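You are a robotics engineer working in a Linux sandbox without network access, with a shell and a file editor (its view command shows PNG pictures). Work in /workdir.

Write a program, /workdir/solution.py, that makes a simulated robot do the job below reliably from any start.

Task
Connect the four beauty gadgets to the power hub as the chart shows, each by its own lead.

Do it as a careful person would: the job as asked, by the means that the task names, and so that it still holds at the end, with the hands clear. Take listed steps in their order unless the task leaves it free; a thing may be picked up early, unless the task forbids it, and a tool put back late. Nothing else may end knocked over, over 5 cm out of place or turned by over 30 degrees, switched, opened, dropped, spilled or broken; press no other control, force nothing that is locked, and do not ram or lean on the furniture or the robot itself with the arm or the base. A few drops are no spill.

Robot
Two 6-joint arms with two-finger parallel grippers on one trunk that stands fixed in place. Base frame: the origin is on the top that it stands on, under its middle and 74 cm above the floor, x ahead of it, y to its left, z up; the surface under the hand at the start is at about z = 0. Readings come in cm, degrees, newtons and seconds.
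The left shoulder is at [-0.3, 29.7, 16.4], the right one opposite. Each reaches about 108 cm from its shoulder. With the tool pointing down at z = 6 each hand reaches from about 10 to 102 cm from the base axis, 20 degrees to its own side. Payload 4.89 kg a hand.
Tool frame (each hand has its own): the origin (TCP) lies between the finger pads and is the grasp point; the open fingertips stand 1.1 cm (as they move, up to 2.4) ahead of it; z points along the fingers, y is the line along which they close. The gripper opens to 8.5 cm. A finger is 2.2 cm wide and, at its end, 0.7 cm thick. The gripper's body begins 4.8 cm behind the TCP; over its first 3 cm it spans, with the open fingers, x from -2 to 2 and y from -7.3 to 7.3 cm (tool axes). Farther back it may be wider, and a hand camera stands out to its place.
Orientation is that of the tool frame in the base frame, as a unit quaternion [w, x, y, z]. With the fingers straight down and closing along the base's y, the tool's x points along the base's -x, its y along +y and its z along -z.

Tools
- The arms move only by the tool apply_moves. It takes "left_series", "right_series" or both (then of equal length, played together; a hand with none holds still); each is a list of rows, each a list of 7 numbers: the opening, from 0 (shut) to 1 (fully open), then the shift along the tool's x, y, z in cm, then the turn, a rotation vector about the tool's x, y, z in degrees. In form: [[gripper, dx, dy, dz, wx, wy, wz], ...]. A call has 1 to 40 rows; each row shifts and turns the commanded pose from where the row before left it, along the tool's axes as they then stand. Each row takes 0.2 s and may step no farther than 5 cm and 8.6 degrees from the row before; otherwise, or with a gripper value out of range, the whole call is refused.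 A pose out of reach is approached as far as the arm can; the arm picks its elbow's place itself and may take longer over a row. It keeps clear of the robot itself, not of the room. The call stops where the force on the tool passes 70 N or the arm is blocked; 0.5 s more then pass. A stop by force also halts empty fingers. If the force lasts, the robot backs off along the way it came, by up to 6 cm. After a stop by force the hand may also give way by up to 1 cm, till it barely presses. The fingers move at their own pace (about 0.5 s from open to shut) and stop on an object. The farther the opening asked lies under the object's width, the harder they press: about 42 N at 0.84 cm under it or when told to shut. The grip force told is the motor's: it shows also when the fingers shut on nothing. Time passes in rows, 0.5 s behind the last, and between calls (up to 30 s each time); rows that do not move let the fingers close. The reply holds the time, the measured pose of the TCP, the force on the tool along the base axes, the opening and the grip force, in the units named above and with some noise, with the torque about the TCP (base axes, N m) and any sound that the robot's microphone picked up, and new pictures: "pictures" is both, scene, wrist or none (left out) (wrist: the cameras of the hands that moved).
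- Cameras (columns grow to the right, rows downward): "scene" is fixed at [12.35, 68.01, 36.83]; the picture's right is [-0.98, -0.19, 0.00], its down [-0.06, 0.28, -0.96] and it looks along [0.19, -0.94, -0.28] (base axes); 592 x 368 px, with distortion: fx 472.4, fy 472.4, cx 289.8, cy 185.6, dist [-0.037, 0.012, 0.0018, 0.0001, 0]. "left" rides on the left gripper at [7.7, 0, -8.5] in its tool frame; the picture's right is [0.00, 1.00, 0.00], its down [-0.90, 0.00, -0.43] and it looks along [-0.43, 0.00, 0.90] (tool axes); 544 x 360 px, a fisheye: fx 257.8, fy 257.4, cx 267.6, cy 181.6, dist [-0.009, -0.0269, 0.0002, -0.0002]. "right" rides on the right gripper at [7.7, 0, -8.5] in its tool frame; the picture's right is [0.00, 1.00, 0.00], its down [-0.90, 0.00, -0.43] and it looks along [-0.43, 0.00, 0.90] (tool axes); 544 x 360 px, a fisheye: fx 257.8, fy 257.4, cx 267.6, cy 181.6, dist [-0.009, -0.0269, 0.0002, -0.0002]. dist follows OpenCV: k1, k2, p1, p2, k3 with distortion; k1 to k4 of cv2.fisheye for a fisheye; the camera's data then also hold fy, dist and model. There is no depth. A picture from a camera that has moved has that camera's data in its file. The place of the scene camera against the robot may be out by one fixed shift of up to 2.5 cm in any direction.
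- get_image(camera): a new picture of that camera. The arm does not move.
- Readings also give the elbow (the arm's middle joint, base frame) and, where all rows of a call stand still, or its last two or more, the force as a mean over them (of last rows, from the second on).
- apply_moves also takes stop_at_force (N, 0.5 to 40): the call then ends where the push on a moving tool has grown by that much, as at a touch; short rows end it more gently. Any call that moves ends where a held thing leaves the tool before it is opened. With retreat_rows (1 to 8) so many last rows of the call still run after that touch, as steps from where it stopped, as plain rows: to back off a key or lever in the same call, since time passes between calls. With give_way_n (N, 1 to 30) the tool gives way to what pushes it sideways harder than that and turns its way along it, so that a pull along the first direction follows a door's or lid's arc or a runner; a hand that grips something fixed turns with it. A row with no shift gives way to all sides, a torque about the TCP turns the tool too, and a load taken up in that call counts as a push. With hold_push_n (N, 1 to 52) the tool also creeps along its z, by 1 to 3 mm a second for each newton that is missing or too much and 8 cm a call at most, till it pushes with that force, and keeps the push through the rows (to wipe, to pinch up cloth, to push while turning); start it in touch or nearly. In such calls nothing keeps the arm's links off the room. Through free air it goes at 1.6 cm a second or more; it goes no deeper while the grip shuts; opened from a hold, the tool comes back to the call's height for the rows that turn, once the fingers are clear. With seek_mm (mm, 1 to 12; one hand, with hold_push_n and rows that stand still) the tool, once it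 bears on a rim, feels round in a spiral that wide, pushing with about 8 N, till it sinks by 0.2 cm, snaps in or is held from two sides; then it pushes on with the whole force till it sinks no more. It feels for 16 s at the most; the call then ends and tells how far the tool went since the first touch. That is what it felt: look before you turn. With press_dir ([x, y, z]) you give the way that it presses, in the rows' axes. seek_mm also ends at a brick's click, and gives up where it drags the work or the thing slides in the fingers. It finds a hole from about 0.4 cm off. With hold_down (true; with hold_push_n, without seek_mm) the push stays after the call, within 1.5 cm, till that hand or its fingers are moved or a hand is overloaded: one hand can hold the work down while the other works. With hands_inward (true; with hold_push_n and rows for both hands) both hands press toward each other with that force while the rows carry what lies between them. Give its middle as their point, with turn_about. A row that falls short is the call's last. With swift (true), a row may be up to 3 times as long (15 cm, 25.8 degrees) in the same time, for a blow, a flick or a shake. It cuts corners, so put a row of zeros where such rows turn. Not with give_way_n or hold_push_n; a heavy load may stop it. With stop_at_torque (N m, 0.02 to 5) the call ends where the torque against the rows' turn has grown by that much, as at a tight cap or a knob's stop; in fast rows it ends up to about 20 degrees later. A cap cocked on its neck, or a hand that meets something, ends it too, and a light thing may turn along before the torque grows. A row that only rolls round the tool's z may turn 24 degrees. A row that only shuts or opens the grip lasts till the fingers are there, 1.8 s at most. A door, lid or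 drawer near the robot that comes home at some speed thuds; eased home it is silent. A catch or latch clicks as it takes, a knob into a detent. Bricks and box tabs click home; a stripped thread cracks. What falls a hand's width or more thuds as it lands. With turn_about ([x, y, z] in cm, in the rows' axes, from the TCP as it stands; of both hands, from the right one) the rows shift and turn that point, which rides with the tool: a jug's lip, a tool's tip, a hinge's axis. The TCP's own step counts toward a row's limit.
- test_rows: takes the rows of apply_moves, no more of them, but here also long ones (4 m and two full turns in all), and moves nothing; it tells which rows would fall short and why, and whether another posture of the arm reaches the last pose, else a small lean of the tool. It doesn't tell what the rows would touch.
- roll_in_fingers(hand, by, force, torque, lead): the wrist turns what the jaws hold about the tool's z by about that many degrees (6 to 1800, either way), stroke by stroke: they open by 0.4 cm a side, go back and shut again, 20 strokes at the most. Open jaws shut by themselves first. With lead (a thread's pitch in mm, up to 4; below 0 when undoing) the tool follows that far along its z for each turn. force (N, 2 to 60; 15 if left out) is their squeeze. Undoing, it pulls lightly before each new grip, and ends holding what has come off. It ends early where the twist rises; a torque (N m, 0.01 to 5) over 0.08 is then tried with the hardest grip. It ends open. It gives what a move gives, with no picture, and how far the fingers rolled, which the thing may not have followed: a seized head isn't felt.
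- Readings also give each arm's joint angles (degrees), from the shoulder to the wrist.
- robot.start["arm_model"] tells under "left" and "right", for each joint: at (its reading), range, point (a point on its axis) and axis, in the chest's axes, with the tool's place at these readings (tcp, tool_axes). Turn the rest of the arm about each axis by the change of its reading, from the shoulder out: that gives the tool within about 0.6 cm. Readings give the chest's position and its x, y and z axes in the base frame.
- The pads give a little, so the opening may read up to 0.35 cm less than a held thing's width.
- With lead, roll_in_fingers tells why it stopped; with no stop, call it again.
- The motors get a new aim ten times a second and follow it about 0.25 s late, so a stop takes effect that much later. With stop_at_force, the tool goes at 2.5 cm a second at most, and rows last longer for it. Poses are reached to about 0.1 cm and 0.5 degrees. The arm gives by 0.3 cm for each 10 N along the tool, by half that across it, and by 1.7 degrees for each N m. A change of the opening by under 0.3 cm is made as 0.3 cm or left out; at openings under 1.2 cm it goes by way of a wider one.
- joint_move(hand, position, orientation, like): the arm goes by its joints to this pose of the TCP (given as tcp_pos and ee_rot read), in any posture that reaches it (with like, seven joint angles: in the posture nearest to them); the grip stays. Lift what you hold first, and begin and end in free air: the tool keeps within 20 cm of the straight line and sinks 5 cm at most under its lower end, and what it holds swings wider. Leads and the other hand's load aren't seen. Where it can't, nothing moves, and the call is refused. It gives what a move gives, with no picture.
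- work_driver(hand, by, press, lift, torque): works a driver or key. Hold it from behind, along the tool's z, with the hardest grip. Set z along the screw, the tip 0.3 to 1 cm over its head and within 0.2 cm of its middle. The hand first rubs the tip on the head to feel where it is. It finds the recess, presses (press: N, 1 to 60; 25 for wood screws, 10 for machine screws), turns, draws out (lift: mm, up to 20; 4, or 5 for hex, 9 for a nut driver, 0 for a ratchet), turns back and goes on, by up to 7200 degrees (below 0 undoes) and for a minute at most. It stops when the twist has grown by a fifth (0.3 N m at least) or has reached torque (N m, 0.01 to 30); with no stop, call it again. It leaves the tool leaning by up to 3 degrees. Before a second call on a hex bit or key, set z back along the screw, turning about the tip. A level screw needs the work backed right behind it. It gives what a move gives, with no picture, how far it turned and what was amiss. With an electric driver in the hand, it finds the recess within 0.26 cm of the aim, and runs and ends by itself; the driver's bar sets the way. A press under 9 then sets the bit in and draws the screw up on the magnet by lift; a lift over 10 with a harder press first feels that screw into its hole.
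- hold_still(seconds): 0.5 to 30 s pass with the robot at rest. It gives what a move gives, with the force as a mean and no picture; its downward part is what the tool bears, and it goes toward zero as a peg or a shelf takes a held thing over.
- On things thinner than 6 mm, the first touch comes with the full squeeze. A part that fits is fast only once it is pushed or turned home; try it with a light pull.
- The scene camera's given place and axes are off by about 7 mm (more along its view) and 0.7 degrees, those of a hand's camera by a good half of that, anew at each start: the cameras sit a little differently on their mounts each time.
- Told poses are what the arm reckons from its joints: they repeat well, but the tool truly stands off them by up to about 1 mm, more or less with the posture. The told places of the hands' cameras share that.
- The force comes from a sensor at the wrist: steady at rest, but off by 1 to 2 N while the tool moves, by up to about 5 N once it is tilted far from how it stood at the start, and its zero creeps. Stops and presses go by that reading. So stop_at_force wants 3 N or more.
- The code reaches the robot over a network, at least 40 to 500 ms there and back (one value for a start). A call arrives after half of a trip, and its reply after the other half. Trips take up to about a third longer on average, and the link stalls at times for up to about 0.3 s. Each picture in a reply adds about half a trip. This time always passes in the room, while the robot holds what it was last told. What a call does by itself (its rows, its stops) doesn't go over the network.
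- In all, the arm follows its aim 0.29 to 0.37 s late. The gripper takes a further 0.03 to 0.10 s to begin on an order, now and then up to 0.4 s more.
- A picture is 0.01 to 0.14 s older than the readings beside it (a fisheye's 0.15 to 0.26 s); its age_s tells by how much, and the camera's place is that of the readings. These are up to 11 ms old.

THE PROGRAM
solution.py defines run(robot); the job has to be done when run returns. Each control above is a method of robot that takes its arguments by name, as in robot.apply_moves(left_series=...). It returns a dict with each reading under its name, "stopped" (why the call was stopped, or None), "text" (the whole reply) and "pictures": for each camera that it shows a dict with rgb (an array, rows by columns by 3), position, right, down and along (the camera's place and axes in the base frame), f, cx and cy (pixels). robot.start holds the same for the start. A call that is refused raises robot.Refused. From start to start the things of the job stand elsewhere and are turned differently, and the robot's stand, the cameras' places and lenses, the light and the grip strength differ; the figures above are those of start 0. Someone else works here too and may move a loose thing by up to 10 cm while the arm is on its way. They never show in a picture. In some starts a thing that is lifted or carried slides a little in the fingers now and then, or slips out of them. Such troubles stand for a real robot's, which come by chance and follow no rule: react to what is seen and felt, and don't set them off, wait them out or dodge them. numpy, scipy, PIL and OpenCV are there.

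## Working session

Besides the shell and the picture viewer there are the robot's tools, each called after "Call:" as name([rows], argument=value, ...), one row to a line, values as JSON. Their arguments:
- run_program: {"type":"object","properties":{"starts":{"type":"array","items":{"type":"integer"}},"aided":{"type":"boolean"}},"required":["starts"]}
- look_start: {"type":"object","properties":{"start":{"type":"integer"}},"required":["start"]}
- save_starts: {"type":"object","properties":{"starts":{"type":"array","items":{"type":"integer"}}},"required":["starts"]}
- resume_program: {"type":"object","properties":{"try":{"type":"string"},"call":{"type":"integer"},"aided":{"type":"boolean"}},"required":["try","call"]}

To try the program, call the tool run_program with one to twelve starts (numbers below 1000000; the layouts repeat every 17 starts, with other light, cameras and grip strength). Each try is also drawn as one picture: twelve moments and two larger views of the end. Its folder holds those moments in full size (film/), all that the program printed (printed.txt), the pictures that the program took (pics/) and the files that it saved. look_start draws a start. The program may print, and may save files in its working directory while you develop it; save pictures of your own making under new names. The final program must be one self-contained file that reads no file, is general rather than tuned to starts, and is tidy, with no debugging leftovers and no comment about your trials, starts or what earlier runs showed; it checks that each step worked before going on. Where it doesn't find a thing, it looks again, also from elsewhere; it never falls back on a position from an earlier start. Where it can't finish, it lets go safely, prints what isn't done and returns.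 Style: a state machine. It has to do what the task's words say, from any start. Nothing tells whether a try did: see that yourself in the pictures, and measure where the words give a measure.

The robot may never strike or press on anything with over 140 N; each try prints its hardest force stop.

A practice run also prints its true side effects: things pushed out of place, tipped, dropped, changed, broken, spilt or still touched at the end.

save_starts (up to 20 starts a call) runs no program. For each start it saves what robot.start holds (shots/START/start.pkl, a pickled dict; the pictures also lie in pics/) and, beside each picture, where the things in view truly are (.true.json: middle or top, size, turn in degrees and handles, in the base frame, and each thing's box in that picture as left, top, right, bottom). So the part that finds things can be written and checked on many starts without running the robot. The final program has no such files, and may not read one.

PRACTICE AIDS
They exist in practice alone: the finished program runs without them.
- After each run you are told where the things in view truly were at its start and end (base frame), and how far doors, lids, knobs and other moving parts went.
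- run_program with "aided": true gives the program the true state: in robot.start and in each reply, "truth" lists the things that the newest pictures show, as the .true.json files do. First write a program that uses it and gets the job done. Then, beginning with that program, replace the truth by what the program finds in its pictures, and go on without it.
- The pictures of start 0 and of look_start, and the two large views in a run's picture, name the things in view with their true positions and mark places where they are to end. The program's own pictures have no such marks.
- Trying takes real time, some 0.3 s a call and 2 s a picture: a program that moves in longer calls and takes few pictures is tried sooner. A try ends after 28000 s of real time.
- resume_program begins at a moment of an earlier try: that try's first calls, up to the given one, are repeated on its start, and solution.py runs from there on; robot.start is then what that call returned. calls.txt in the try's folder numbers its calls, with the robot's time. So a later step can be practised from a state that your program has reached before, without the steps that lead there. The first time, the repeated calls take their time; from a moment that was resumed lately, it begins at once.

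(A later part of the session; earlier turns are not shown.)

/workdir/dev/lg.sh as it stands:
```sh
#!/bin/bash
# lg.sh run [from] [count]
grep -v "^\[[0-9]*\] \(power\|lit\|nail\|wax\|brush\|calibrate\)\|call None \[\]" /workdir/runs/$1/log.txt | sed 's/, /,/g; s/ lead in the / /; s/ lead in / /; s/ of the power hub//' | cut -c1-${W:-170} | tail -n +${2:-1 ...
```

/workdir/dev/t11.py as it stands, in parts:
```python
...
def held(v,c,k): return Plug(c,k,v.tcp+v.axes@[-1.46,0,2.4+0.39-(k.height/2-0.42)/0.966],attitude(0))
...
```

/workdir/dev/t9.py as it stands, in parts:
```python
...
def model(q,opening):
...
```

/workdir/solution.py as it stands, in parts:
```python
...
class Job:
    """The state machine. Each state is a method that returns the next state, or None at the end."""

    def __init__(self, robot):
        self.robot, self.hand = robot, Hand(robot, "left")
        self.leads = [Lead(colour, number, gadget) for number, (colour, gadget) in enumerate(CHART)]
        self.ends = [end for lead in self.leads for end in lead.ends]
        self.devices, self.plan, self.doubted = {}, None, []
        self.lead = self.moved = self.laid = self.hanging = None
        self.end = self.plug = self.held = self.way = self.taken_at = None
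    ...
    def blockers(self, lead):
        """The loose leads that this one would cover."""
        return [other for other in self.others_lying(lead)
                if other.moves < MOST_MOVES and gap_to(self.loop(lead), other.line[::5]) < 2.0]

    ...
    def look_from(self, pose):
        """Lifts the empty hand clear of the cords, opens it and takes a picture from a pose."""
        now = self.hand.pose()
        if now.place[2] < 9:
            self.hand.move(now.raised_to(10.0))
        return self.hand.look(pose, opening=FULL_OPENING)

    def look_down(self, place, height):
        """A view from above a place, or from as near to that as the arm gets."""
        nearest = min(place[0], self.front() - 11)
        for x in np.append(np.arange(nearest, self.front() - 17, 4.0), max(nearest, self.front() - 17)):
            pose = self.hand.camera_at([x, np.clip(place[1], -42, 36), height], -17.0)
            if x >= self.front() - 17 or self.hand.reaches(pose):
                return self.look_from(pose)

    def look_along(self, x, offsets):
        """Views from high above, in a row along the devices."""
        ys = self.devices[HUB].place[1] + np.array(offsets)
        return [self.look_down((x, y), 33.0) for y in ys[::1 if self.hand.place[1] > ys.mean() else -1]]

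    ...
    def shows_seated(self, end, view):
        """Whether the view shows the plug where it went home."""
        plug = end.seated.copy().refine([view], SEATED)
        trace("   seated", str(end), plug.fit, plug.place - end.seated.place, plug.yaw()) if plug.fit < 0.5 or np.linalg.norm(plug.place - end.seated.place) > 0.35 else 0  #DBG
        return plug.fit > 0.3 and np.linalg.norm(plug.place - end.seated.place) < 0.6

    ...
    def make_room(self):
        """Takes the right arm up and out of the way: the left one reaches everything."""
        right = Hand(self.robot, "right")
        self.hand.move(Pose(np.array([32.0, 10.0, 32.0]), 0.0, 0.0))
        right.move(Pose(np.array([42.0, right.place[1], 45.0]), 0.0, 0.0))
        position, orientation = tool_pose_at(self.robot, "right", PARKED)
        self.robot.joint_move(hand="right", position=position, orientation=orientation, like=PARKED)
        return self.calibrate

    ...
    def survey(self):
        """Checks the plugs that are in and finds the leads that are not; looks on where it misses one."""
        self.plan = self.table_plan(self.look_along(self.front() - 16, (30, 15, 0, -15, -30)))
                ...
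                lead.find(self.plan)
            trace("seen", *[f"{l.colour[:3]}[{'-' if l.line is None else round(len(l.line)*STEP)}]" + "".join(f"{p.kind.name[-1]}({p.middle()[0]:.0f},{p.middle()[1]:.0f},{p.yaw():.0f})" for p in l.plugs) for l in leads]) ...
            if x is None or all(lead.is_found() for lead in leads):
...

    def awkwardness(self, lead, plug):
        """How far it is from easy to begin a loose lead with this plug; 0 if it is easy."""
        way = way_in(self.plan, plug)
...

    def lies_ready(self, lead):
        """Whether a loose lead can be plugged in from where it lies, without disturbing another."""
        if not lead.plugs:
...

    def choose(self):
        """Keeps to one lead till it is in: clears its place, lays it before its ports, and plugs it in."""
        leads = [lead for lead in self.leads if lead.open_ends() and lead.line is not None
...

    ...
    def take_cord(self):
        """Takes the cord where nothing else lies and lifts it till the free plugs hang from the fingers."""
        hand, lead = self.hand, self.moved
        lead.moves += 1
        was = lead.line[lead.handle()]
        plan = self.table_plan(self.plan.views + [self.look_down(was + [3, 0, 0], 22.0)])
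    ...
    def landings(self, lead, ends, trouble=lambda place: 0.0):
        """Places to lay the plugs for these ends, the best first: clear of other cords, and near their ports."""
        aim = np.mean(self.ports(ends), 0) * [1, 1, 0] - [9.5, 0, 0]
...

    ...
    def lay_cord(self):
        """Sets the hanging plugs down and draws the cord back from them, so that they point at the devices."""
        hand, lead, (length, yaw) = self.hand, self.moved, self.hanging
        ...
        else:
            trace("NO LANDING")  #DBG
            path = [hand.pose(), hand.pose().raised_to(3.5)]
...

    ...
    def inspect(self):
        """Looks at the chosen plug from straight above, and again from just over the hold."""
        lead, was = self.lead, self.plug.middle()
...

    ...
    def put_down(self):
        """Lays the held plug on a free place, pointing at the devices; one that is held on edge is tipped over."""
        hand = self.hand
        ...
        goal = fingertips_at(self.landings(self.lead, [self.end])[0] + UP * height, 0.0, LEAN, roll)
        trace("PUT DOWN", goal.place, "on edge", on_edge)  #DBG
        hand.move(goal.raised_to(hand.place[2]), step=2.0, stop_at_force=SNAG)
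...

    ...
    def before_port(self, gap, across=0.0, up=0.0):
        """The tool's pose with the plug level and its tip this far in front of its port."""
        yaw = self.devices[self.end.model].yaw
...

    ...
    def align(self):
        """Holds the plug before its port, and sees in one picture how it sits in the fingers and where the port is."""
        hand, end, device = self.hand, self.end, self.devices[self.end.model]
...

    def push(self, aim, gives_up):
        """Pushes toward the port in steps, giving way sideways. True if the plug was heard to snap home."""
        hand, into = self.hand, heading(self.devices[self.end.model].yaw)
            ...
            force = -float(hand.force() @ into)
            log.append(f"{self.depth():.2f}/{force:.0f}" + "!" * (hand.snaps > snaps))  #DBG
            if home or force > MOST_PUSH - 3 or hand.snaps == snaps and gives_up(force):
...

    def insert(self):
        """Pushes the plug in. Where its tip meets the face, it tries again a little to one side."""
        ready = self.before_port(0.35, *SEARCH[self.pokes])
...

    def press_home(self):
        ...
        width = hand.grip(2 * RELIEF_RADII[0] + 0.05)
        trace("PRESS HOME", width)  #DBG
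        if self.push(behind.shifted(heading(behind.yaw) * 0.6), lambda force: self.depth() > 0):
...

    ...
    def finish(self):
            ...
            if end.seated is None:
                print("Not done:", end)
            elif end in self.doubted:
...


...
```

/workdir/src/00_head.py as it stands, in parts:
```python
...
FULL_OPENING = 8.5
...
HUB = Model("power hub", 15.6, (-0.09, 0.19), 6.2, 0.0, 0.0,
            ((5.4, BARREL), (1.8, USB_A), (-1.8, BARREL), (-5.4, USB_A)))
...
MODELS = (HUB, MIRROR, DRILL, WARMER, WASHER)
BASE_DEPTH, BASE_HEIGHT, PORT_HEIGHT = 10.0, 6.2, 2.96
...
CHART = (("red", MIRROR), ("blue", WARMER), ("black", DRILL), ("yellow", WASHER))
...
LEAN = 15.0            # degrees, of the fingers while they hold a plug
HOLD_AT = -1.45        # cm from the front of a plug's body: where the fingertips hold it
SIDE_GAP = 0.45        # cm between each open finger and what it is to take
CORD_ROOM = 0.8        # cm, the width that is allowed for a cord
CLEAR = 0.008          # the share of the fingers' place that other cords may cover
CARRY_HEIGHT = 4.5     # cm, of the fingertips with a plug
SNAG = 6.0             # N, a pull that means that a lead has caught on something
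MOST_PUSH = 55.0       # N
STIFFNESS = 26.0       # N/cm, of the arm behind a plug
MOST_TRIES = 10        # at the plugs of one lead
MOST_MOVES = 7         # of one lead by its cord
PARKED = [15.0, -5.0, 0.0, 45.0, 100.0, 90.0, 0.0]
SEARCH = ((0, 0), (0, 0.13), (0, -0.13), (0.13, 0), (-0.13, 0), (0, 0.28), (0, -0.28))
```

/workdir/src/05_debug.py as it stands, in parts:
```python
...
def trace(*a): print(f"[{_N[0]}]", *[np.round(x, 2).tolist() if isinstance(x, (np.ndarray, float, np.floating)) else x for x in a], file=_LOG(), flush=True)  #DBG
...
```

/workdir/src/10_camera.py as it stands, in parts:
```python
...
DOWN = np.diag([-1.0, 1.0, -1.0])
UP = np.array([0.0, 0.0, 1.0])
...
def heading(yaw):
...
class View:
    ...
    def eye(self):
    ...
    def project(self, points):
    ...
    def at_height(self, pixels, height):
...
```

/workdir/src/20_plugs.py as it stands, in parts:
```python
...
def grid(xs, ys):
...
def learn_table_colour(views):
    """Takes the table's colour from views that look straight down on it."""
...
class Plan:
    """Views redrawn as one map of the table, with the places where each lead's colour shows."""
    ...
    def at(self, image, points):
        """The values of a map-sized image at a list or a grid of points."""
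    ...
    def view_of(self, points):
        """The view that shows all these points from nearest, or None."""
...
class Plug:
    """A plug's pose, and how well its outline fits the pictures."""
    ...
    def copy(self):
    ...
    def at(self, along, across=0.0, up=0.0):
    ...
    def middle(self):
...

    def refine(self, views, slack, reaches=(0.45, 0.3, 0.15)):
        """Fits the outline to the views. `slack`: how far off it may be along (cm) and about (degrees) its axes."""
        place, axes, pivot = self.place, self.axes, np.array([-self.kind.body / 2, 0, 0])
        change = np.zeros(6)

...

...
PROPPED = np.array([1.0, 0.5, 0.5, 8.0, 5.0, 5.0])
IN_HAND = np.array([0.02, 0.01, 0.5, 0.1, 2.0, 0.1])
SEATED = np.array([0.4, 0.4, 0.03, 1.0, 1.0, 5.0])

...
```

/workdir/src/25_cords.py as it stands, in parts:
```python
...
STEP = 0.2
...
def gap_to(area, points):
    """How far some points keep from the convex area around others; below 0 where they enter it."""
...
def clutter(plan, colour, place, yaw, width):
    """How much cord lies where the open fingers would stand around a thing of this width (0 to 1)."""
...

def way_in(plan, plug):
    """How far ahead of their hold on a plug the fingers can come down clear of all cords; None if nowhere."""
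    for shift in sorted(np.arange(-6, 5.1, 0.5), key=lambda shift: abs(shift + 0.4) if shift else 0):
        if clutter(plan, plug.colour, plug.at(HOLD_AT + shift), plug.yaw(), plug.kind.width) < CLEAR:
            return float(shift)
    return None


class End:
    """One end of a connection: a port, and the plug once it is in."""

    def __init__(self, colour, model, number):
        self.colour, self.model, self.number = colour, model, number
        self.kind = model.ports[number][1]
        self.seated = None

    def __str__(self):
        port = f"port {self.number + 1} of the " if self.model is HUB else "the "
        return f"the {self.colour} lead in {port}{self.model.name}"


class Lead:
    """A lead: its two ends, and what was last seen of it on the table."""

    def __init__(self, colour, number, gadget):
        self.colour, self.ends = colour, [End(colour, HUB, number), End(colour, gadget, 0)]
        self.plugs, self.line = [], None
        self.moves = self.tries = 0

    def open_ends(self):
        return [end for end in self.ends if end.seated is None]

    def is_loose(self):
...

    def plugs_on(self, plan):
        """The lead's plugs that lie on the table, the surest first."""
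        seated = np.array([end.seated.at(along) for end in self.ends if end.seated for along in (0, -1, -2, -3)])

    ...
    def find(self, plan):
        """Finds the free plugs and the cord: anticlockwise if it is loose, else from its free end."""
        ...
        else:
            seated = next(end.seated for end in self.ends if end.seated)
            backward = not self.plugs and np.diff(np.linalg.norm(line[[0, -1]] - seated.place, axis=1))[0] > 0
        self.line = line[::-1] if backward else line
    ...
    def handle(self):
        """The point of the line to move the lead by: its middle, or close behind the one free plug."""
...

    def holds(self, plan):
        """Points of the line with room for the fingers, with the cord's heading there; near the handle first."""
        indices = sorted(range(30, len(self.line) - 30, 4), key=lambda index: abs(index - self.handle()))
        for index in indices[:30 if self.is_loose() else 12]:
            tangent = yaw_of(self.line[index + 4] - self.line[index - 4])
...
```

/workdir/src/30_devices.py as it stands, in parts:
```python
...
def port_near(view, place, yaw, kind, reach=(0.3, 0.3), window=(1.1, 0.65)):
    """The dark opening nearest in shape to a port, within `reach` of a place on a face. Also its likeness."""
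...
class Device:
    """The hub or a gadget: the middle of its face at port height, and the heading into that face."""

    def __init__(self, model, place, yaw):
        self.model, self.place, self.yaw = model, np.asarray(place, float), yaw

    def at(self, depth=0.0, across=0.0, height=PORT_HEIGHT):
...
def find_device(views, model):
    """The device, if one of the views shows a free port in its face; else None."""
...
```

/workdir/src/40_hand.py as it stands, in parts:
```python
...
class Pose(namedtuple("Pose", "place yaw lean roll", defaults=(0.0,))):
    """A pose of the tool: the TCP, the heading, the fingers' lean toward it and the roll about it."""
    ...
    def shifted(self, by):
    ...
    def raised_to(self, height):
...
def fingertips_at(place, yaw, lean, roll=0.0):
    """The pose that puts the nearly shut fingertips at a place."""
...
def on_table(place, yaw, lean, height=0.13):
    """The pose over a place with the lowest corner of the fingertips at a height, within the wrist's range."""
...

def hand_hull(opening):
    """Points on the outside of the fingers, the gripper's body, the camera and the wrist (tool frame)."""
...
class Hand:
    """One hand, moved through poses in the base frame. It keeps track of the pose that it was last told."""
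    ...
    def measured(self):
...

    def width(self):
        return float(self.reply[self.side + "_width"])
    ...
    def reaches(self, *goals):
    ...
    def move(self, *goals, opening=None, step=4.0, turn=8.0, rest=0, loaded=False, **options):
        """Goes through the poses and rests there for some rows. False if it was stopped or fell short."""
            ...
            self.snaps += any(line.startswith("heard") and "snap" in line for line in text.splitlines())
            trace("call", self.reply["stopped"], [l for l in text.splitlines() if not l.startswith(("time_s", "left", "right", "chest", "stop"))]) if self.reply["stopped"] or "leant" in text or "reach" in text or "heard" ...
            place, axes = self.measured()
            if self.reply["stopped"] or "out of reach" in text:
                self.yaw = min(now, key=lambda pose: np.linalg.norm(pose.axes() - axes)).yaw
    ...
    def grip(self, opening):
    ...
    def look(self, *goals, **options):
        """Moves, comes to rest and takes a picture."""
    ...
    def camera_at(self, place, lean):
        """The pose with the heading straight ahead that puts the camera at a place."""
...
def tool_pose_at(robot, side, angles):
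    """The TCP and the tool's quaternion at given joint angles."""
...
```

```bash
cd /workdir
python3 - <<'EOF'
def sub(path, old, new, count=1):
    s=open(path).read()
    assert old in s, (path, old[:60])
    open(path,'w').write(s.replace(old,new,count))
P='src/20_plugs.py'
sub(P,'''    def refine(self, views, slack, reaches=(0.45, 0.3, 0.15)):
        """Fits the outline to the views. `slack`: how far off it may be along (cm) and about (degrees) its axes."""
        place, axes, pivot = self.place, self.axes, np.array([-self.kind.body / 2, 0, 0])
''','''    def refine(self, views, slack, reaches=(0.45, 0.3, 0.15), about=-1.3):
        """Fits the outline to the views, moving it within its slack and turning it about a point of its axis."""
        place, axes, pivot = self.place, self.axes, np.array([about, 0, 0])
''')
sub(P,"SEATED = np.array","IN_PORT = np.array([0.03, 0.05, 0.02, 1.0, 6.0, 6.0])\nSEATED = np.array")

P='src/25_cords.py'
s=open(P).read()
a=s.index('def way_in'); b=s.index('class Lead')
s=s[:a]+'''def way_in(plan, plug):
    """How far behind their hold on a plug the fingers best come down, and how awkward that is (0: not at all)."""
    def trouble(shift):
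        covered = clutter(plan, plug.colour, plug.at(HOLD_AT - shift), plug.yaw(), plug.kind.width)
        return 0.3 * shift + (covered > CLEAR) * (3 + 30 * covered)

    shift = min(np.arange(0, 6.1, 0.5), key=trouble)
    return float(shift), trouble(shift)


class End:
    """One end of a connection: a device's port and the lead that belongs in it."""

    def __init__(self, colour, device, number):
        self.colour, self.device, self.number = colour, device, number
        self.kind = device.model.ports[number][1]
        self.taken = self.home = False

    def port(self):
        return self.device.port(self.number)

    def plug(self):
        """The plug as it sits when it is home."""
        return Plug(self.colour, self.kind, self.port(), attitude(self.device.yaw))

    def __str__(self):
        port = f"port {self.number + 1} of the " if self.device.model is HUB else "the "
        return f"the {self.colour} lead in {port}{self.device.model.name}"


'''+s[b:]
open(P,'w').write(s)
sub(P,'''    def __init__(self, colour, number, gadget):
        self.colour, self.ends = colour, [End(colour, HUB, number), End(colour, gadget, 0)]
''','''    def __init__(self, colour, hub, number, gadget):
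        self.colour, self.ends = colour, [End(colour, hub, number), End(colour, gadget, 0)]
''')
sub(P,"if end.seated is None]","if not end.taken]")
sub(P,"[end.seated.at(along) for end in self.ends if end.seated for","[end.plug().at(along) for end in self.ends if end.taken for")
sub(P,'''            seated = next(end.seated for end in self.ends if end.seated)
            backward = not self.plugs and np.diff(np.linalg.norm(line[[0, -1]] - seated.place, axis=1))[0] > 0''',
'''            port = next(end.port() for end in self.ends if end.taken)
            backward = not self.plugs and np.diff(np.linalg.norm(line[[0, -1]] - port, axis=1))[0] > 0''')
sub(P,'''    def holds(self, plan):
        """Points of the line with room for the fingers, with the cord's heading there; near the handle first."""
        indices = sorted(range(30, len(self.line) - 30, 4), key=lambda index: abs(index - self.handle()))
''','''    def holds(self, plan, aside):
        """Points of the line with room for the fingers, with the cord's heading there.

        Those come first that lie `aside` cm from the handle.
        """
        indices = sorted(range(30, len(self.line) - 30, 3),
                         key=lambda index: abs(abs(index - self.handle()) * STEP - aside))
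''')
sub(P,"indices[:30 if self.is_loose() else 12]","indices[:40 if self.is_loose() else 14]")
sub(P,'''    def plugs_on(self, plan):''','''    def ports(self):
        """The places of those of its ports that were found, the left one first."""
        return sorted((end.port() for end in self.ends if end.device.is_found()), key=lambda port: -port[1])

    def loop(self):
        """The corners of the part of the table that the lead covers once it is in."""
        ports = self.ports()
        return ports + [port - [7, 0, 0] for port in ports] + [np.mean(ports, 0) - [16.5, y, 0] for y in (-3, 3)]

    def plugs_on(self, plan):''')

P='src/30_devices.py'
sub(P,'''    def __init__(self, model, place, yaw):
        self.model, self.place, self.yaw = model, np.asarray(place, float), yaw
''','''    def __init__(self, model, place=None, yaw=0.0):
        self.model, self.place, self.yaw = model, place, yaw

    def is_found(self):
        return self.place is not None
''')

P='src/40_hand.py'
sub(P,'''def hand_hull(opening):''','''def arc(plugs, cord, length, yaw, lean):
    """Poses that lift a cord from the table in an arc about its plugs, till that length of it hangs over them."""
    radius, angles = np.linalg.norm((cord - plugs)[:2]), np.linspace(0, np.pi / 2, 7)
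    heights = radius * np.sin(angles) + (length + 3.5 - radius) * (angles / angles[-1]) ** 7
    return [on_table(plugs + (cord - plugs) * np.cos(angle), yaw, lean, height)
            for angle, height in zip(angles, heights)]


def hand_hull(opening):''')
sub(P,'''    def width(self):''','''    def was_stopped(self):
        return bool(self.reply["stopped"])

    def width(self):''')
sub(P,'''if self.reply["stopped"] or "leant" in text or "reach" in text or "heard" in text and "heard: snap\\n" not in text + "\\n" else 0''','''if self.reply["stopped"] or "leant" in text or "out of reach" in text or "heard" in text and "heard: snap\\n" not in text + "\\n" else 0''')
sub(P,'''trace("call", self.reply["stopped"], [l for l in text.splitlines() if not l.startswith(("time_s", "left", "right", "chest", "stop"))])''',
 '''trace("call", str(self.reply["stopped"]).replace("the force on the tool", "force")[15:85], [l[:110] for l in text.splitlines() if not l.startswith(("time_s", "left_", "right_", "chest", "stop"))], self.measured()[0].round(1))''')
EOF
cat > src/50_job.py <<'EOF'


# ---------------------------------------------------------------- the job

class Job:
    """The state machine. Each state is a method that returns the next state, or None at the end."""

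    def __init__(self, robot):
        self.robot, self.hand = robot, Hand(robot, "left")
        self.devices = {model: Device(model) for model in MODELS}
        self.hub = self.devices[HUB]
        self.leads = [Lead(colour, self.hub, number, self.devices[gadget]) for number, (colour, gadget) in enumerate(CHART)]
        self.leads.sort(key=lambda lead: ORDER.index(lead.colour))
        self.ends = [end for lead in self.leads for end in lead.ends]
        self.plan, self.missed, self.port_lost = None, [], False
        self.lead = self.moved = self.laid = self.hanging = None
        self.end = self.plug = self.held = self.way = self.taken_at = self.entered = None
        self.pokes = self.presses = 0

    def run(self):
        state = self.make_room
        while state is not None:
            state = state()
        self.finish()

    # ---- where things are

    def front(self):
        return self.hub.place[0]

    def others_lying(self, lead):
        return [other for other in self.leads if other is not lead and other.is_loose() and other.line is not None]

    def blockers(self, lead):
        """The loose leads that this one would cover."""
        return [other for other in self.others_lying(lead)
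                if other.moves < MOST_MOVES and gap_to(lead.loop(), other.line[::5]) < 2.0]

    def is_clear(self, pose, opening):
        """Whether the hand keeps off the devices, the plugs in them and the other arm."""
        points = pose.place + hand_hull(opening) @ pose.axes().T
        plugs = [end.plug().at(along) for end in self.ends if end.taken for along in (-1, -2, -3)]
        return not (any(device.is_found() and device.holds(points, 0.25).any() for device in self.devices.values())
                    or any(np.linalg.norm(points - place, axis=1).min() < 1.3 for place in plugs)
                    or np.linalg.norm((points - self.hand.reply["right_elbow"])[:, :2], axis=1).min() < ARM_RADIUS)

    def look_from(self, pose):
        """Lifts the empty hand clear of the cords, opens it and takes a picture from a pose."""
        now = self.hand.pose()
        if now.place[2] < 9:
            self.hand.move(now.raised_to(10.0))
        return self.hand.look(pose, opening=FULL_OPENING)

    def look_down(self, place, height):
        """A view from above a place, or from as near to that as the arm gets."""
        easy, nearest = self.front() - 17, min(place[0], self.front() - 11)
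        for x in np.append(np.arange(nearest, easy, 4.0), max(nearest, easy)):
            pose = self.hand.camera_at([x, np.clip(place[1], -42, 32), height], -17.0)
            if x >= easy or self.is_clear(pose, FULL_OPENING) and self.hand.reaches(pose):
                return self.look_from(pose)

    def look_along(self, x, offsets):
        """Views from high above, in a row along the devices."""
        ys = self.hub.place[1] + np.array(offsets)
        return [self.look_down((x, y), 33.0) for y in ys[::1 if self.hand.place[1] > ys.mean() else -1]]

    def table_plan(self, views):
        return Plan(views, (-4.0, -54.0), (self.front() - 0.3, 44.0))

    def shows_home(self, end, view):
        """Whether the view shows the plug where it went home."""
        plug = end.plug().refine([view], SEATED)
        trace("   seated", str(end), plug.fit, plug.place - end.port(), plug.yaw()) if plug.fit < 0.5 or np.linalg.norm(plug.place - end.port()) > 0.35 else 0  #DBG
        return plug.fit > 0.3 and np.linalg.norm(plug.place - end.port()) < 0.6

    # ---- states: getting ready

    def make_room(self):
        """Takes the right arm up and out of the way: the left one reaches everything."""
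        right = Hand(self.robot, "right")
        self.hand.move(Pose(np.array([32.0, 10.0, 32.0]), 0.0, 0.0))
        right.move(Pose(np.array([42.0, right.place[1], 45.0]), 0.0, 0.0))
        position, orientation = tool_pose_at(self.robot, "right", PARKED)
        self.robot.joint_move(hand="right", position=position, orientation=orientation, like=PARKED)
        return self.calibrate

    def calibrate(self):
        views = [self.look_from(self.hand.camera_at([24.0, y, 31.0], -15.0)) for y in (10.0, -10.0, -28.0)]
        misfit = calibrate(views)
        learn_table_colour(views)
        trace("calibrate", misfit, self.hand.camera.error, self.hand.reply["right_elbow"])  #DBG
        return self.find_devices

    def find_devices(self):
        """Looks at the faces for free ports, also for those whose plugs were missed."""
        views = [self.look_from(Pose(np.array([28.0, y, 15.0]), 0.0, 22.0)) for y in (-34.0, -14.0, 8.0)]
        for device in self.devices.values():
            if any(end.device is device and (not end.taken or end in self.missed) for end in self.ends):
                found = find_device(views, device.model)
                trace(device.model.name, found and (found.place.round(2).tolist(), round(found.yaw, 1), round(found.score, 2)))  #DBG
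                if found:
                    device.place, device.yaw = found.place, found.yaw
        for end in self.missed:
            view = min(views, key=lambda view: abs(view.eye()[1] - end.port()[1]))
            end.taken, end.home = port_near(view, end.port(), end.device.yaw, end.kind)[1] < 0.8, False
            trace("MISSED", str(end), "taken", end.taken)  #DBG
        self.port_lost = False
        return self.survey if self.hub.is_found() else None

    def survey(self):
        """Checks the plugs that are in and finds the leads that are not; looks on where it misses one."""
        self.plan = self.table_plan(self.look_along(self.front() - 16, (28, 10, -8, -26)))
        for end in self.ends:
            if end.home or end.taken and end in self.missed:
                view = self.plan.view_of(np.array([end.plug().at(0, side) for side in (-1, 1)]))
                seen = view and self.shows_home(end, view) or self.shows_home(end, self.look_down(end.port(), 22.0))
                if end.home and not seen:
                    self.missed.append(end)
                    self.port_lost = True
                end.home = seen
        if self.port_lost:
            return self.find_devices
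        self.missed = []
        for x in (self.front() - 30, self.front() - 11, None):
            leads = [lead for lead in self.leads if lead.open_ends()]
            for lead in leads:
                lead.find(self.plan)
            trace("seen", *[f"{l.colour[:3]}[{'-' if l.line is None else round(len(l.line)*STEP)}]" + "".join(f"{p.kind.name[-1]}({p.middle()[0]:.0f},{p.middle()[1]:.0f},{p.yaw():.0f})" for p in l.plugs) for l in leads])  #DBG
            if x is None or all(lead.is_found() for lead in leads):
                return self.choose
            self.plan = self.table_plan(self.plan.views + self.look_along(x, (37, 19, 1, -17, -35)))

    def awkwardness(self, lead, plug):
        """How far it is from easy to begin a loose lead with this plug; 0 if it is easy."""
        cost = max(0.0, abs(plug.yaw()) - 40) / 10 + 2 * way_in(self.plan, plug)[1]
        if len(lead.plugs) < 2:
            return cost + 1.0
        order = 1 if plug is lead.plugs[0] else -1
        mate, (port, mate_port) = lead.plugs[::order][1], lead.ports()[::order]
        return (cost + max(0.0, np.linalg.norm(port - plug.place) - 14) / 2
                + max(0.0, np.linalg.norm(mate_port - mate.place) - 19) / 2
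                + max(0.0, 4 - order * (port[1] - mate.place[1])))

    def lies_ready(self, lead):
        """Whether a loose lead can be plugged in from where it lies, without disturbing another."""
        if not lead.plugs:
            return False
        awkward = min(self.awkwardness(lead, plug) for plug in lead.plugs)
        if lead is self.laid:
            return awkward < 2.5 * lead.moves + 4
        swept = list(lead.line) + lead.loop()
        return awkward < 1 and all(gap_to(swept, other.line[::5]) > 1.5 for other in self.others_lying(lead))

    def choose(self):
        """Keeps to one lead till it is in: clears its place, lays it before its ports, and plugs it in."""
        leads = [lead for lead in self.leads if lead.open_ends() and lead.line is not None and len(lead.ports()) == 2
                 and lead.tries < MOST_TRIES and (lead.plugs or lead.moves < MOST_MOVES)]
        if not leads:
            return None
        lead = min(leads, key=lambda lead: (lead.is_loose(), lead is not self.lead, bool(self.blockers(lead))))
        self.lead = lead
        if lead.is_loose() and self.blockers(lead):
            self.moved = self.blockers(lead)[-1]
            return self.take_cord
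        if lead.moves < MOST_MOVES and not (self.lies_ready(lead) if lead.is_loose() else lead.plugs):
            self.moved = lead
            return self.take_cord
        self.plug = min(lead.plugs, key=lambda plug: self.awkwardness(lead, plug))
        return self.inspect

    # ---- states: moving a lead by its cord

    def take_cord(self):
        """Takes the cord where nothing else lies and lifts it till the free plugs hang from the fingers.

        A lead that is to be plugged in next is taken a little off its middle, so that its plugs land apart.
        """
        hand, lead = self.hand, self.moved
        lead.moves += 1
        was = lead.line[lead.handle()]
        plan = self.table_plan(self.plan.views + [self.look_down(was + [3, 0, 0], 22.0)])
        lead.find(plan)
        trace("== move", lead.colour, "for", self.lead.colour, "handle", was[:2].round(), "moves", lead.moves)  #DBG
        if lead.line is None or np.linalg.norm(lead.line[lead.handle()] - was) > 4:
            trace("GONE")  #DBG
            return self.survey
        opening, aside = CORD_ROOM + 2 * SIDE_GAP, 1.8 * (lead is self.lead and lead.is_loose())
        for (index, tangent), lean, turn in itertools.product(lead.holds(plan, aside), (0, 15, -15), (0, 180)):
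            legs = np.array([index, (len(lead.line) - index) * lead.is_loose()])
            plugs = np.average(lead.line[[8, -8]], 0, legs ** 2.0)
            path = arc(plugs, lead.line[index], STEP * legs.max(), tangent + turn, lean)
            if all(self.is_clear(pose, opening) for pose in path) and hand.reaches(path[0].shifted(8 * UP), *path[::3]):
                break
        else:
            trace("NO HOLD")  #DBG
            return self.survey
        hand.move(path[0].raised_to(hand.place[2]), path[0].shifted(2 * UP), opening=opening)
        landed = hand.move(path[0], step=0.5, stop_at_force=SNAG)
        width = hand.grip(0.0)
        trace("cord", index, len(lead.line), path[0].place, round(path[0].yaw), lean, landed, "w", width)  #DBG
        self.hanging = STEP * legs.max(), (-90 if lead.is_loose() else 180) + turn
        if 0.03 < width < 0.5:
            if hand.move(*path[1:], step=2.0, stop_at_force=SNAG):
                return self.lay_cord
            hand.move(*[pose for pose in path[:0:-1] if pose.place[2] < hand.place[2]], step=2.0)
        hand.grip(opening)
        return self.survey

    def landings(self, lead, ends):
        """Places to lay the plugs for these ends, the best first: clear of other cords, and near their ports."""
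        aim = (ends[0].port() if len(ends) == 1 else np.mean(lead.ports(), 0)) * [1, 1, 0] - [9.5, 0, 0]
        xs, ys = grid(np.arange(-5.4, 3.31, 0.3), np.linspace(-1, 1, 41) * (2.6 if len(ends) == 1 else 5.5))
        room, others = np.stack([xs, ys, 0 * xs], -1), self.plan.leads - self.plan.masks[lead.colour]

        def cost(place):
            distance = np.linalg.norm(place - aim) * (0.8 if lead is self.lead else 0.3)
            crowding = 300 * self.plan.at(others, place + room).mean()
            return distance + crowding + (self.in_the_way(lead, place) if len(ends) == 2 else 0.0)

        return sorted((np.array([self.front() - gap, y, 0.0])
                       for gap in (7.0, 9.5, 12.0, 14.5) for y in np.arange(-42.0, 35.0)), key=cost)

    def in_the_way(self, lead, place):
        """How much a loose lead would be in the way of the others if its plugs lay at a place."""
        shape, others = place + [(x, y, 0) for x in range(-17, 4, 4) for y in (-4, 0, 4)], self.others_lying(lead)
        cost = sum(12.0 for other in others if gap_to(other.line[::5], shape) < 1.0)
        if lead is self.lead:
            return cost
        return 2 * cost + sum(100.0 if other is self.lead else 6.0 for other in others if gap_to(other.loop(), shape) < 3.0)

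    def lay_cord(self):
        """Sets the hanging plugs down and draws the cord back from them, so that they point at the devices."""
        hand, lead, (length, yaw) = self.hand, self.moved, self.hanging
        for place, lean in itertools.product(self.landings(lead, lead.open_ends())[:80], (0, 15, -15)):
            path = [pose.shifted(0.5 * UP) for pose in arc(place, place - [0.83 * length, 0, 0], length, yaw, lean)[::-1]]
            if all(self.is_clear(pose, 2.0) for pose in path[::3]) and hand.reaches(*path[::3]):
                break
        else:
            trace("NO LANDING")  #DBG
            path = [hand.pose(), hand.pose().raised_to(3.5)]
        trace("lay at", place[:2].round(), lean, "w", hand.width())  #DBG
        if hand.move(path[0], step=2.0, rest=3, stop_at_force=SNAG):
            hand.move(*path[1:], step=1.5, stop_at_force=SNAG)
            self.laid = lead
        else:
            hand.move(hand.pose().raised_to(5.0), step=2.0, stop_at_force=SNAG)
        hand.grip(CORD_ROOM + 2 * SIDE_GAP)
        return self.survey

    # ---- states: taking a plug

    def inspect(self):
        """Looks at the chosen plug from straight above, and again from just over the hold."""
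        lead, was = self.lead, self.plug.middle()
        lead.tries += 1
        trace("==", lead.colour, "plug at", was[:2].round(), "try", lead.tries)  #DBG
        view = self.look_down(was - [2, 0, 0], 22.0)
        plan = Plan([view], was - 13, (min(was[0] + 13, self.front() - 0.3), was[1] + 13))
        plugs = [plug for plug in lead.plugs_on(plan)
                 if np.linalg.norm(plug.middle() - was) < (1.0 if lead.is_loose() else 5.0)]
        if not plugs:
            trace("GONE")  #DBG
            return self.survey
        plug = plugs[0]
        lead.plugs = [plug if other is self.plug else other for other in lead.plugs]
        self.plug, self.way = plug, way_in(plan, plug)[0]
        opening = max(end.kind.width for end in lead.open_ends()) + 2 * SIDE_GAP
        poses = [on_table(plug.at(HOLD_AT), plug.yaw(), LEAN, height) for height in (5.2, 0.13)]
        if not (all(self.is_clear(pose, opening) for pose in poses) and self.hand.reaches(*poses)):
            trace("NO HOLD")  #DBG
            self.moved = lead
            return self.take_cord
        close = self.hand.look(poses[0].shifted(2 * UP), poses[0], opening=opening)
        plug.refine([view, close], PROPPED)
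        trace("plug", plug.kind.name, plug.place, "ypr", Rotation.from_matrix(plug.axes).as_euler("ZYX", degrees=True).round().tolist(), "fit", plug.fit, "way", self.way)  #DBG
        return self.grasp if plug.fit > 0.3 else self.survey

    def grasp(self):
        """Comes down where no cord lies, slides forward along the plug to the hold, and shuts the fingers.

        The width between the fingers tells which plug of the lead it is.
        """
        hand, lead, plug, opening = self.hand, self.lead, self.plug, self.hand.opening
        raised = plug.middle()[2] - plug.kind.height / 2
        hold = on_table(plug.at(HOLD_AT), plug.yaw(), LEAN, 0.13 + max(0.0, raised - 0.5))
        down = on_table(plug.at(HOLD_AT - self.way), plug.yaw(), LEAN)
        if not self.is_clear(down, opening):
            down = hold
        hand.move(down.raised_to(hand.place[2]), down.shifted(2 * UP), step=2.5)
        landed = hand.move(down, hold, step=0.5, rest=1, stop_at_force=8)
        if np.linalg.norm(hand.place - hold.place) > 0.4:
            trace("NOT LANDED", hand.place - hold.place)  #DBG
            return self.survey
        width = hand.grip(0.0)
        ends = sorted(lead.open_ends(), key=lambda end: abs(end.port()[1] - plug.place[1]))
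        if len(lead.plugs) == 2:
            ends.sort(key=lambda end: end.port()[1], reverse=plug is lead.plugs[0])
        flat = [end for end in ends if abs(width - end.kind.width + 0.03) < 0.14]
        on_edge = [end for end in ends if abs(width - end.kind.height) < 0.14]
        trace("grasp", landed, "width", width, "raised", raised, *map(str, flat[:1]))  #DBG
        if not flat + on_edge:
            hand.grip(opening)
            return self.survey
        self.end, self.taken_at = (flat + on_edge)[0], hand.pose()
        front, pitch = plug.place, plug.pitch()
        if raised < 0.18 and abs(pitch) < 6:
            front, pitch = front * [1, 1, 0] + UP * self.end.kind.height / 2, 0.0
        self.hold(front, attitude(self.taken_at.yaw, pitch))
        return self.carry if flat else self.put_down

    def hold(self, front, axes):
        """Notes how a plug with this pose sits between the shut fingers."""
        place, tool = self.hand.measured()
        self.held = Plug(self.end.colour, self.end.kind, (front - place) @ tool * [1, 0, 1], tool.T @ axes)

    def lift(self):
        """Draws the held plug back from under any cord and lifts it. False if it is caught on something."""
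        start = self.hand.pose()
        back = -heading(start.yaw) * self.is_clear(start.shifted(-1.5 * heading(start.yaw)), self.hand.width())
        path = [start.shifted(1.5 * back + height * UP) for height in (0.6, CARRY_HEIGHT)]
        if abs(start.yaw) > 30 and path[-1].place[0] > self.front() - 10:
            path.append(path[-1].shifted([self.front() - 10 - path[-1].place[0], 0, 0]))
        return self.hand.move(*path, step=1.5, stop_at_force=SNAG)

    def put_down(self):
        """Lays the held plug on a free place, pointing at the devices; one that is held on edge is tipped over."""
        hand = self.hand
        if hand.place[2] < self.taken_at.place[2] + 1:
            self.lift()
        else:
            hand.move(hand.pose().shifted([-2.5, 0, 0]), hand.pose().shifted([-4, 0, 2]), step=1.5, stop_at_force=2 * SNAG)
        on_edge = hand.width() < self.held.kind.width - 0.25
        roll, height = ((-1) ** self.lead.tries * 40.0, 1.9) if on_edge else (0.0, 0.6)
        poses = (fingertips_at(place + UP * height, 0.0, LEAN, roll) for place in self.landings(self.lead, [self.end]))
        goal = next(pose for pose in poses if self.is_clear(pose, 3.0))
        trace("PUT DOWN", goal.place, "on edge", on_edge)  #DBG
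        hand.move(goal.raised_to(hand.place[2]), step=2.0, stop_at_force=SNAG)
        hand.move(hand.pose().raised_to(goal.place[2]), step=0.5, stop_at_force=SNAG)
        hand.grip(self.held.kind.width + 1.2)
        hand.move(hand.pose().shifted(-4 * hand.axes[:, 2]), step=1.5)
        return self.survey

    # ---- states: plugging in

    def held_plug(self):
        place, axes = self.hand.measured()
        return Plug(self.held.colour, self.held.kind, place + axes @ self.held.place, axes @ self.held.axes)

    def before_port(self, gap, across=0.0, up=0.0):
        """The tool's pose with the plug level and its tip this far in front of its port."""
        yaw = self.end.device.yaw
        place = self.end.port() + attitude(yaw) @ [-gap - self.held.kind.tip, across, up]
        pose = Pose(place, yaw, float(np.degrees(np.arctan2(self.held.axes[2, 0], -self.held.axes[0, 0]))))
        return pose.shifted(-pose.axes() @ self.held.place)

    def depth(self):
        """How far the held plug's tip is behind the device's face, unless it has slid in the fingers."""
        return float((self.held_plug().at(self.held.kind.tip) - self.end.port()) @ heading(self.end.device.yaw))

    def carry(self):
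        over = self.before_port(3.0).raised_to(self.taken_at.place[2] + CARRY_HEIGHT)
        self.pokes = self.presses = 0
        return self.align if self.lift() and self.hand.move(over, step=2.0, stop_at_force=SNAG) else self.put_down

    def align(self):
        """Holds the plug before its port, and sees in one picture how it sits in the fingers and where the port is."""
        hand, end = self.hand, self.end
        view = hand.look(self.before_port(1.1), step=0.7, stop_at_force=2 * SNAG)
        if hand.width() < end.kind.height - 0.3:
            trace("DROPPED", hand.width())  #DBG
            hand.grip(2.0)
            return self.survey
        thought = self.held_plug()
        plug = thought.copy()
        plug.in_hand = True
        plug.refine([view], IN_HAND, (0.6, 0.35, 0.2))
        shift = plug.at(end.kind.tip) - thought.at(end.kind.tip)
        window = (end.kind.width / 2 - 0.05, end.kind.socket_height / 2 + 0.25)
        port, likeness = port_near(view, end.port(), end.device.yaw, end.kind, (0.35, 0.8), window)
        port = view.at_height(view.project(port), PORT_HEIGHT)
        trace("align w", hand.width(), "mid", (plug.middle() - thought.middle())[2], "tip", shift[2], "pitch", plug.pitch(), "fit", plug.fit, "port", port[:2], (port - end.port())[:2], likeness)  #DBG
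        if likeness < 0.55 or hand.was_stopped():
            self.port_lost = True
            return self.put_down
        end.device.place = end.device.place + port - end.port()
        if plug.fit < 0.3 or abs(shift[2]) > 0.6 or abs(hand.width() - end.kind.width) > 0.2:
            return self.put_down
        if abs(plug.middle()[2] - thought.middle()[2]) > 0.16:
            self.hold(plug.place, plug.axes)
        return self.insert

    def push(self, aim, gives_up):
        """Pushes toward the port in steps, giving way sideways. True if the plug was heard to snap home."""
        hand, into = self.hand, heading(self.end.device.yaw)
        snaps, home, force = hand.snaps, False, 0.0
        log = []  #DBG
        for _ in range(12):
            moved = hand.move(aim, step=0.25, rest=2, loaded=True, stop_at_force=35)
            if force < FIRM:
                self.entered = self.depth()
            force = -float(hand.force() @ into)
            log.append(f"{self.depth():.2f}/{force:.0f}" + "!" * (hand.snaps > snaps))  #DBG
            if home or not moved or force > MOST_PUSH - 3 or hand.snaps == snaps and gives_up(force, self.depth()):
                break
            home = hand.snaps > snaps
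            step = 0.2 if home else min(0.35, (MOST_PUSH - force) / STIFFNESS)
            aim = aim.shifted(into * step + (hand.force() + force * into) / 70)
        trace("  push", self.pokes, *log, (self.held_plug().at(self.end.kind.tip) - self.end.port())[1:], hand.force()[1:].round())  #DBG
        hand.move(hand.pose()._replace(place=hand.measured()[0]), step=0.5, rest=1, loaded=True)
        return hand.snaps > snaps

    def insert(self):
        """Pushes the plug in. Where its tip meets the face, it tries again a little to one side."""
        end, ready = self.end, self.before_port(0.35, *SEARCH[self.pokes])
        self.hand.move(ready, step=0.5, rest=1, stop_at_force=2 * SNAG)
        if self.push(ready.shifted(heading(ready.yaw) * 0.75),
                     lambda force, depth: force > 21 and (depth < 0.25 or depth > self.entered + 0.2) or depth > 4):
            end.device.place = end.device.at(max(0.0, self.depth() - end.kind.tip - 0.3))
            end.home = True
            return self.release
        if 0.25 < self.entered < 3:
            return self.press_home
        self.pokes += 1
        self.hand.move(self.before_port(0.6, *SEARCH[self.pokes - 1]), step=0.5)
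        return self.align if self.pokes < len(SEARCH) else self.put_down

    def press_home(self):
        """The plug is part of the way in but slides in the fingers: they take it behind its body and push there."""
        hand, end, kind, yaw = self.hand, self.end, self.end.kind, self.end.device.yaw
        self.presses += 1
        tip = end.port() + heading(yaw) * self.entered
        hand.grip(kind.width + 0.8)
        view = hand.look(fingertips_at(tip - heading(yaw) * 3.5 + 3.5 * UP, yaw, LEAN), step=1.0)
        plug = max((Plug(end.colour, kind, tip - axes[:, 0] * kind.tip, axes).refine([view], IN_PORT, about=0.6 * kind.tip)
                    for axes in (attitude(yaw, droop) for droop in (0, 7, 14))), key=lambda plug: plug.fit)
        trace("PRESS HOME", self.entered, "fit", plug.fit, "yaw", plug.yaw(), "droop", plug.pitch(), plug.at(kind.tip) - end.port())  #DBG
        if plug.fit < 0.3:
            return self.survey
        behind = fingertips_at(plug.at(-kind.body - 1.35, 0, -0.7), yaw, LEAN + plug.pitch())
        hand.move(behind.shifted(2 * UP), behind, step=0.7, stop_at_force=SNAG)
        width = hand.grip(0.0)
        self.hold(plug.place, attitude(yaw, plug.pitch()))
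        level = self.before_port(-self.entered)
        hand.move(level, step=0.3, rest=1, stop_at_force=2 * SNAG)
        trace("  relief", width, hand.force())  #DBG
        entered = self.entered
        end.home = self.push(level.shifted(heading(yaw) * 0.5), lambda force, depth: depth > entered + 1.3)
        self.entered = entered
        return self.release if end.home or self.presses == 3 else self.press_home

    def release(self):
        """Lets go of the plug in its port, and goes on to the lead's other plug if that is still to do."""
        hand, lead = self.hand, self.lead
        self.end.taken = True
        hand.grip(self.end.kind.width + 0.8)
        hand.move(hand.pose().shifted(-3 * hand.axes[:, 2]), step=1.0)
        lead.plugs = [plug for plug in lead.plugs if plug is not self.plug]
        if not (lead.plugs and lead.open_ends()):
            return self.survey
        self.plug = lead.plugs[0]
        return self.inspect

    def finish(self):
        for end in self.ends:
            if not end.home:
                print("Not done:", end)


def run(robot):
    Job(robot).run()
EOF
python3 - <<'EOF'
s=open('/workdir/src/00_head.py').read()
s=s.replace("MOST_PUSH = 55.0 ","FIRM = 15.0            # N, a push that is more than a plug's friction in its port\nMOST_PUSH = 55.0 ")
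s=s.replace("PARKED = [","ARM_RADIUS = 9.0       # cm that the hand keeps from the middle of the other upper arm\nORDER = (\"red\", \"yellow\", \"black\", \"blue\")  # the outer gadgets first, unless a lead's place is free sooner\nPARKED = [")
open('/workdir/src/00_head.py','w').write(s)
EOF
python3 dev/build.py
```

```text
1382 lines
```

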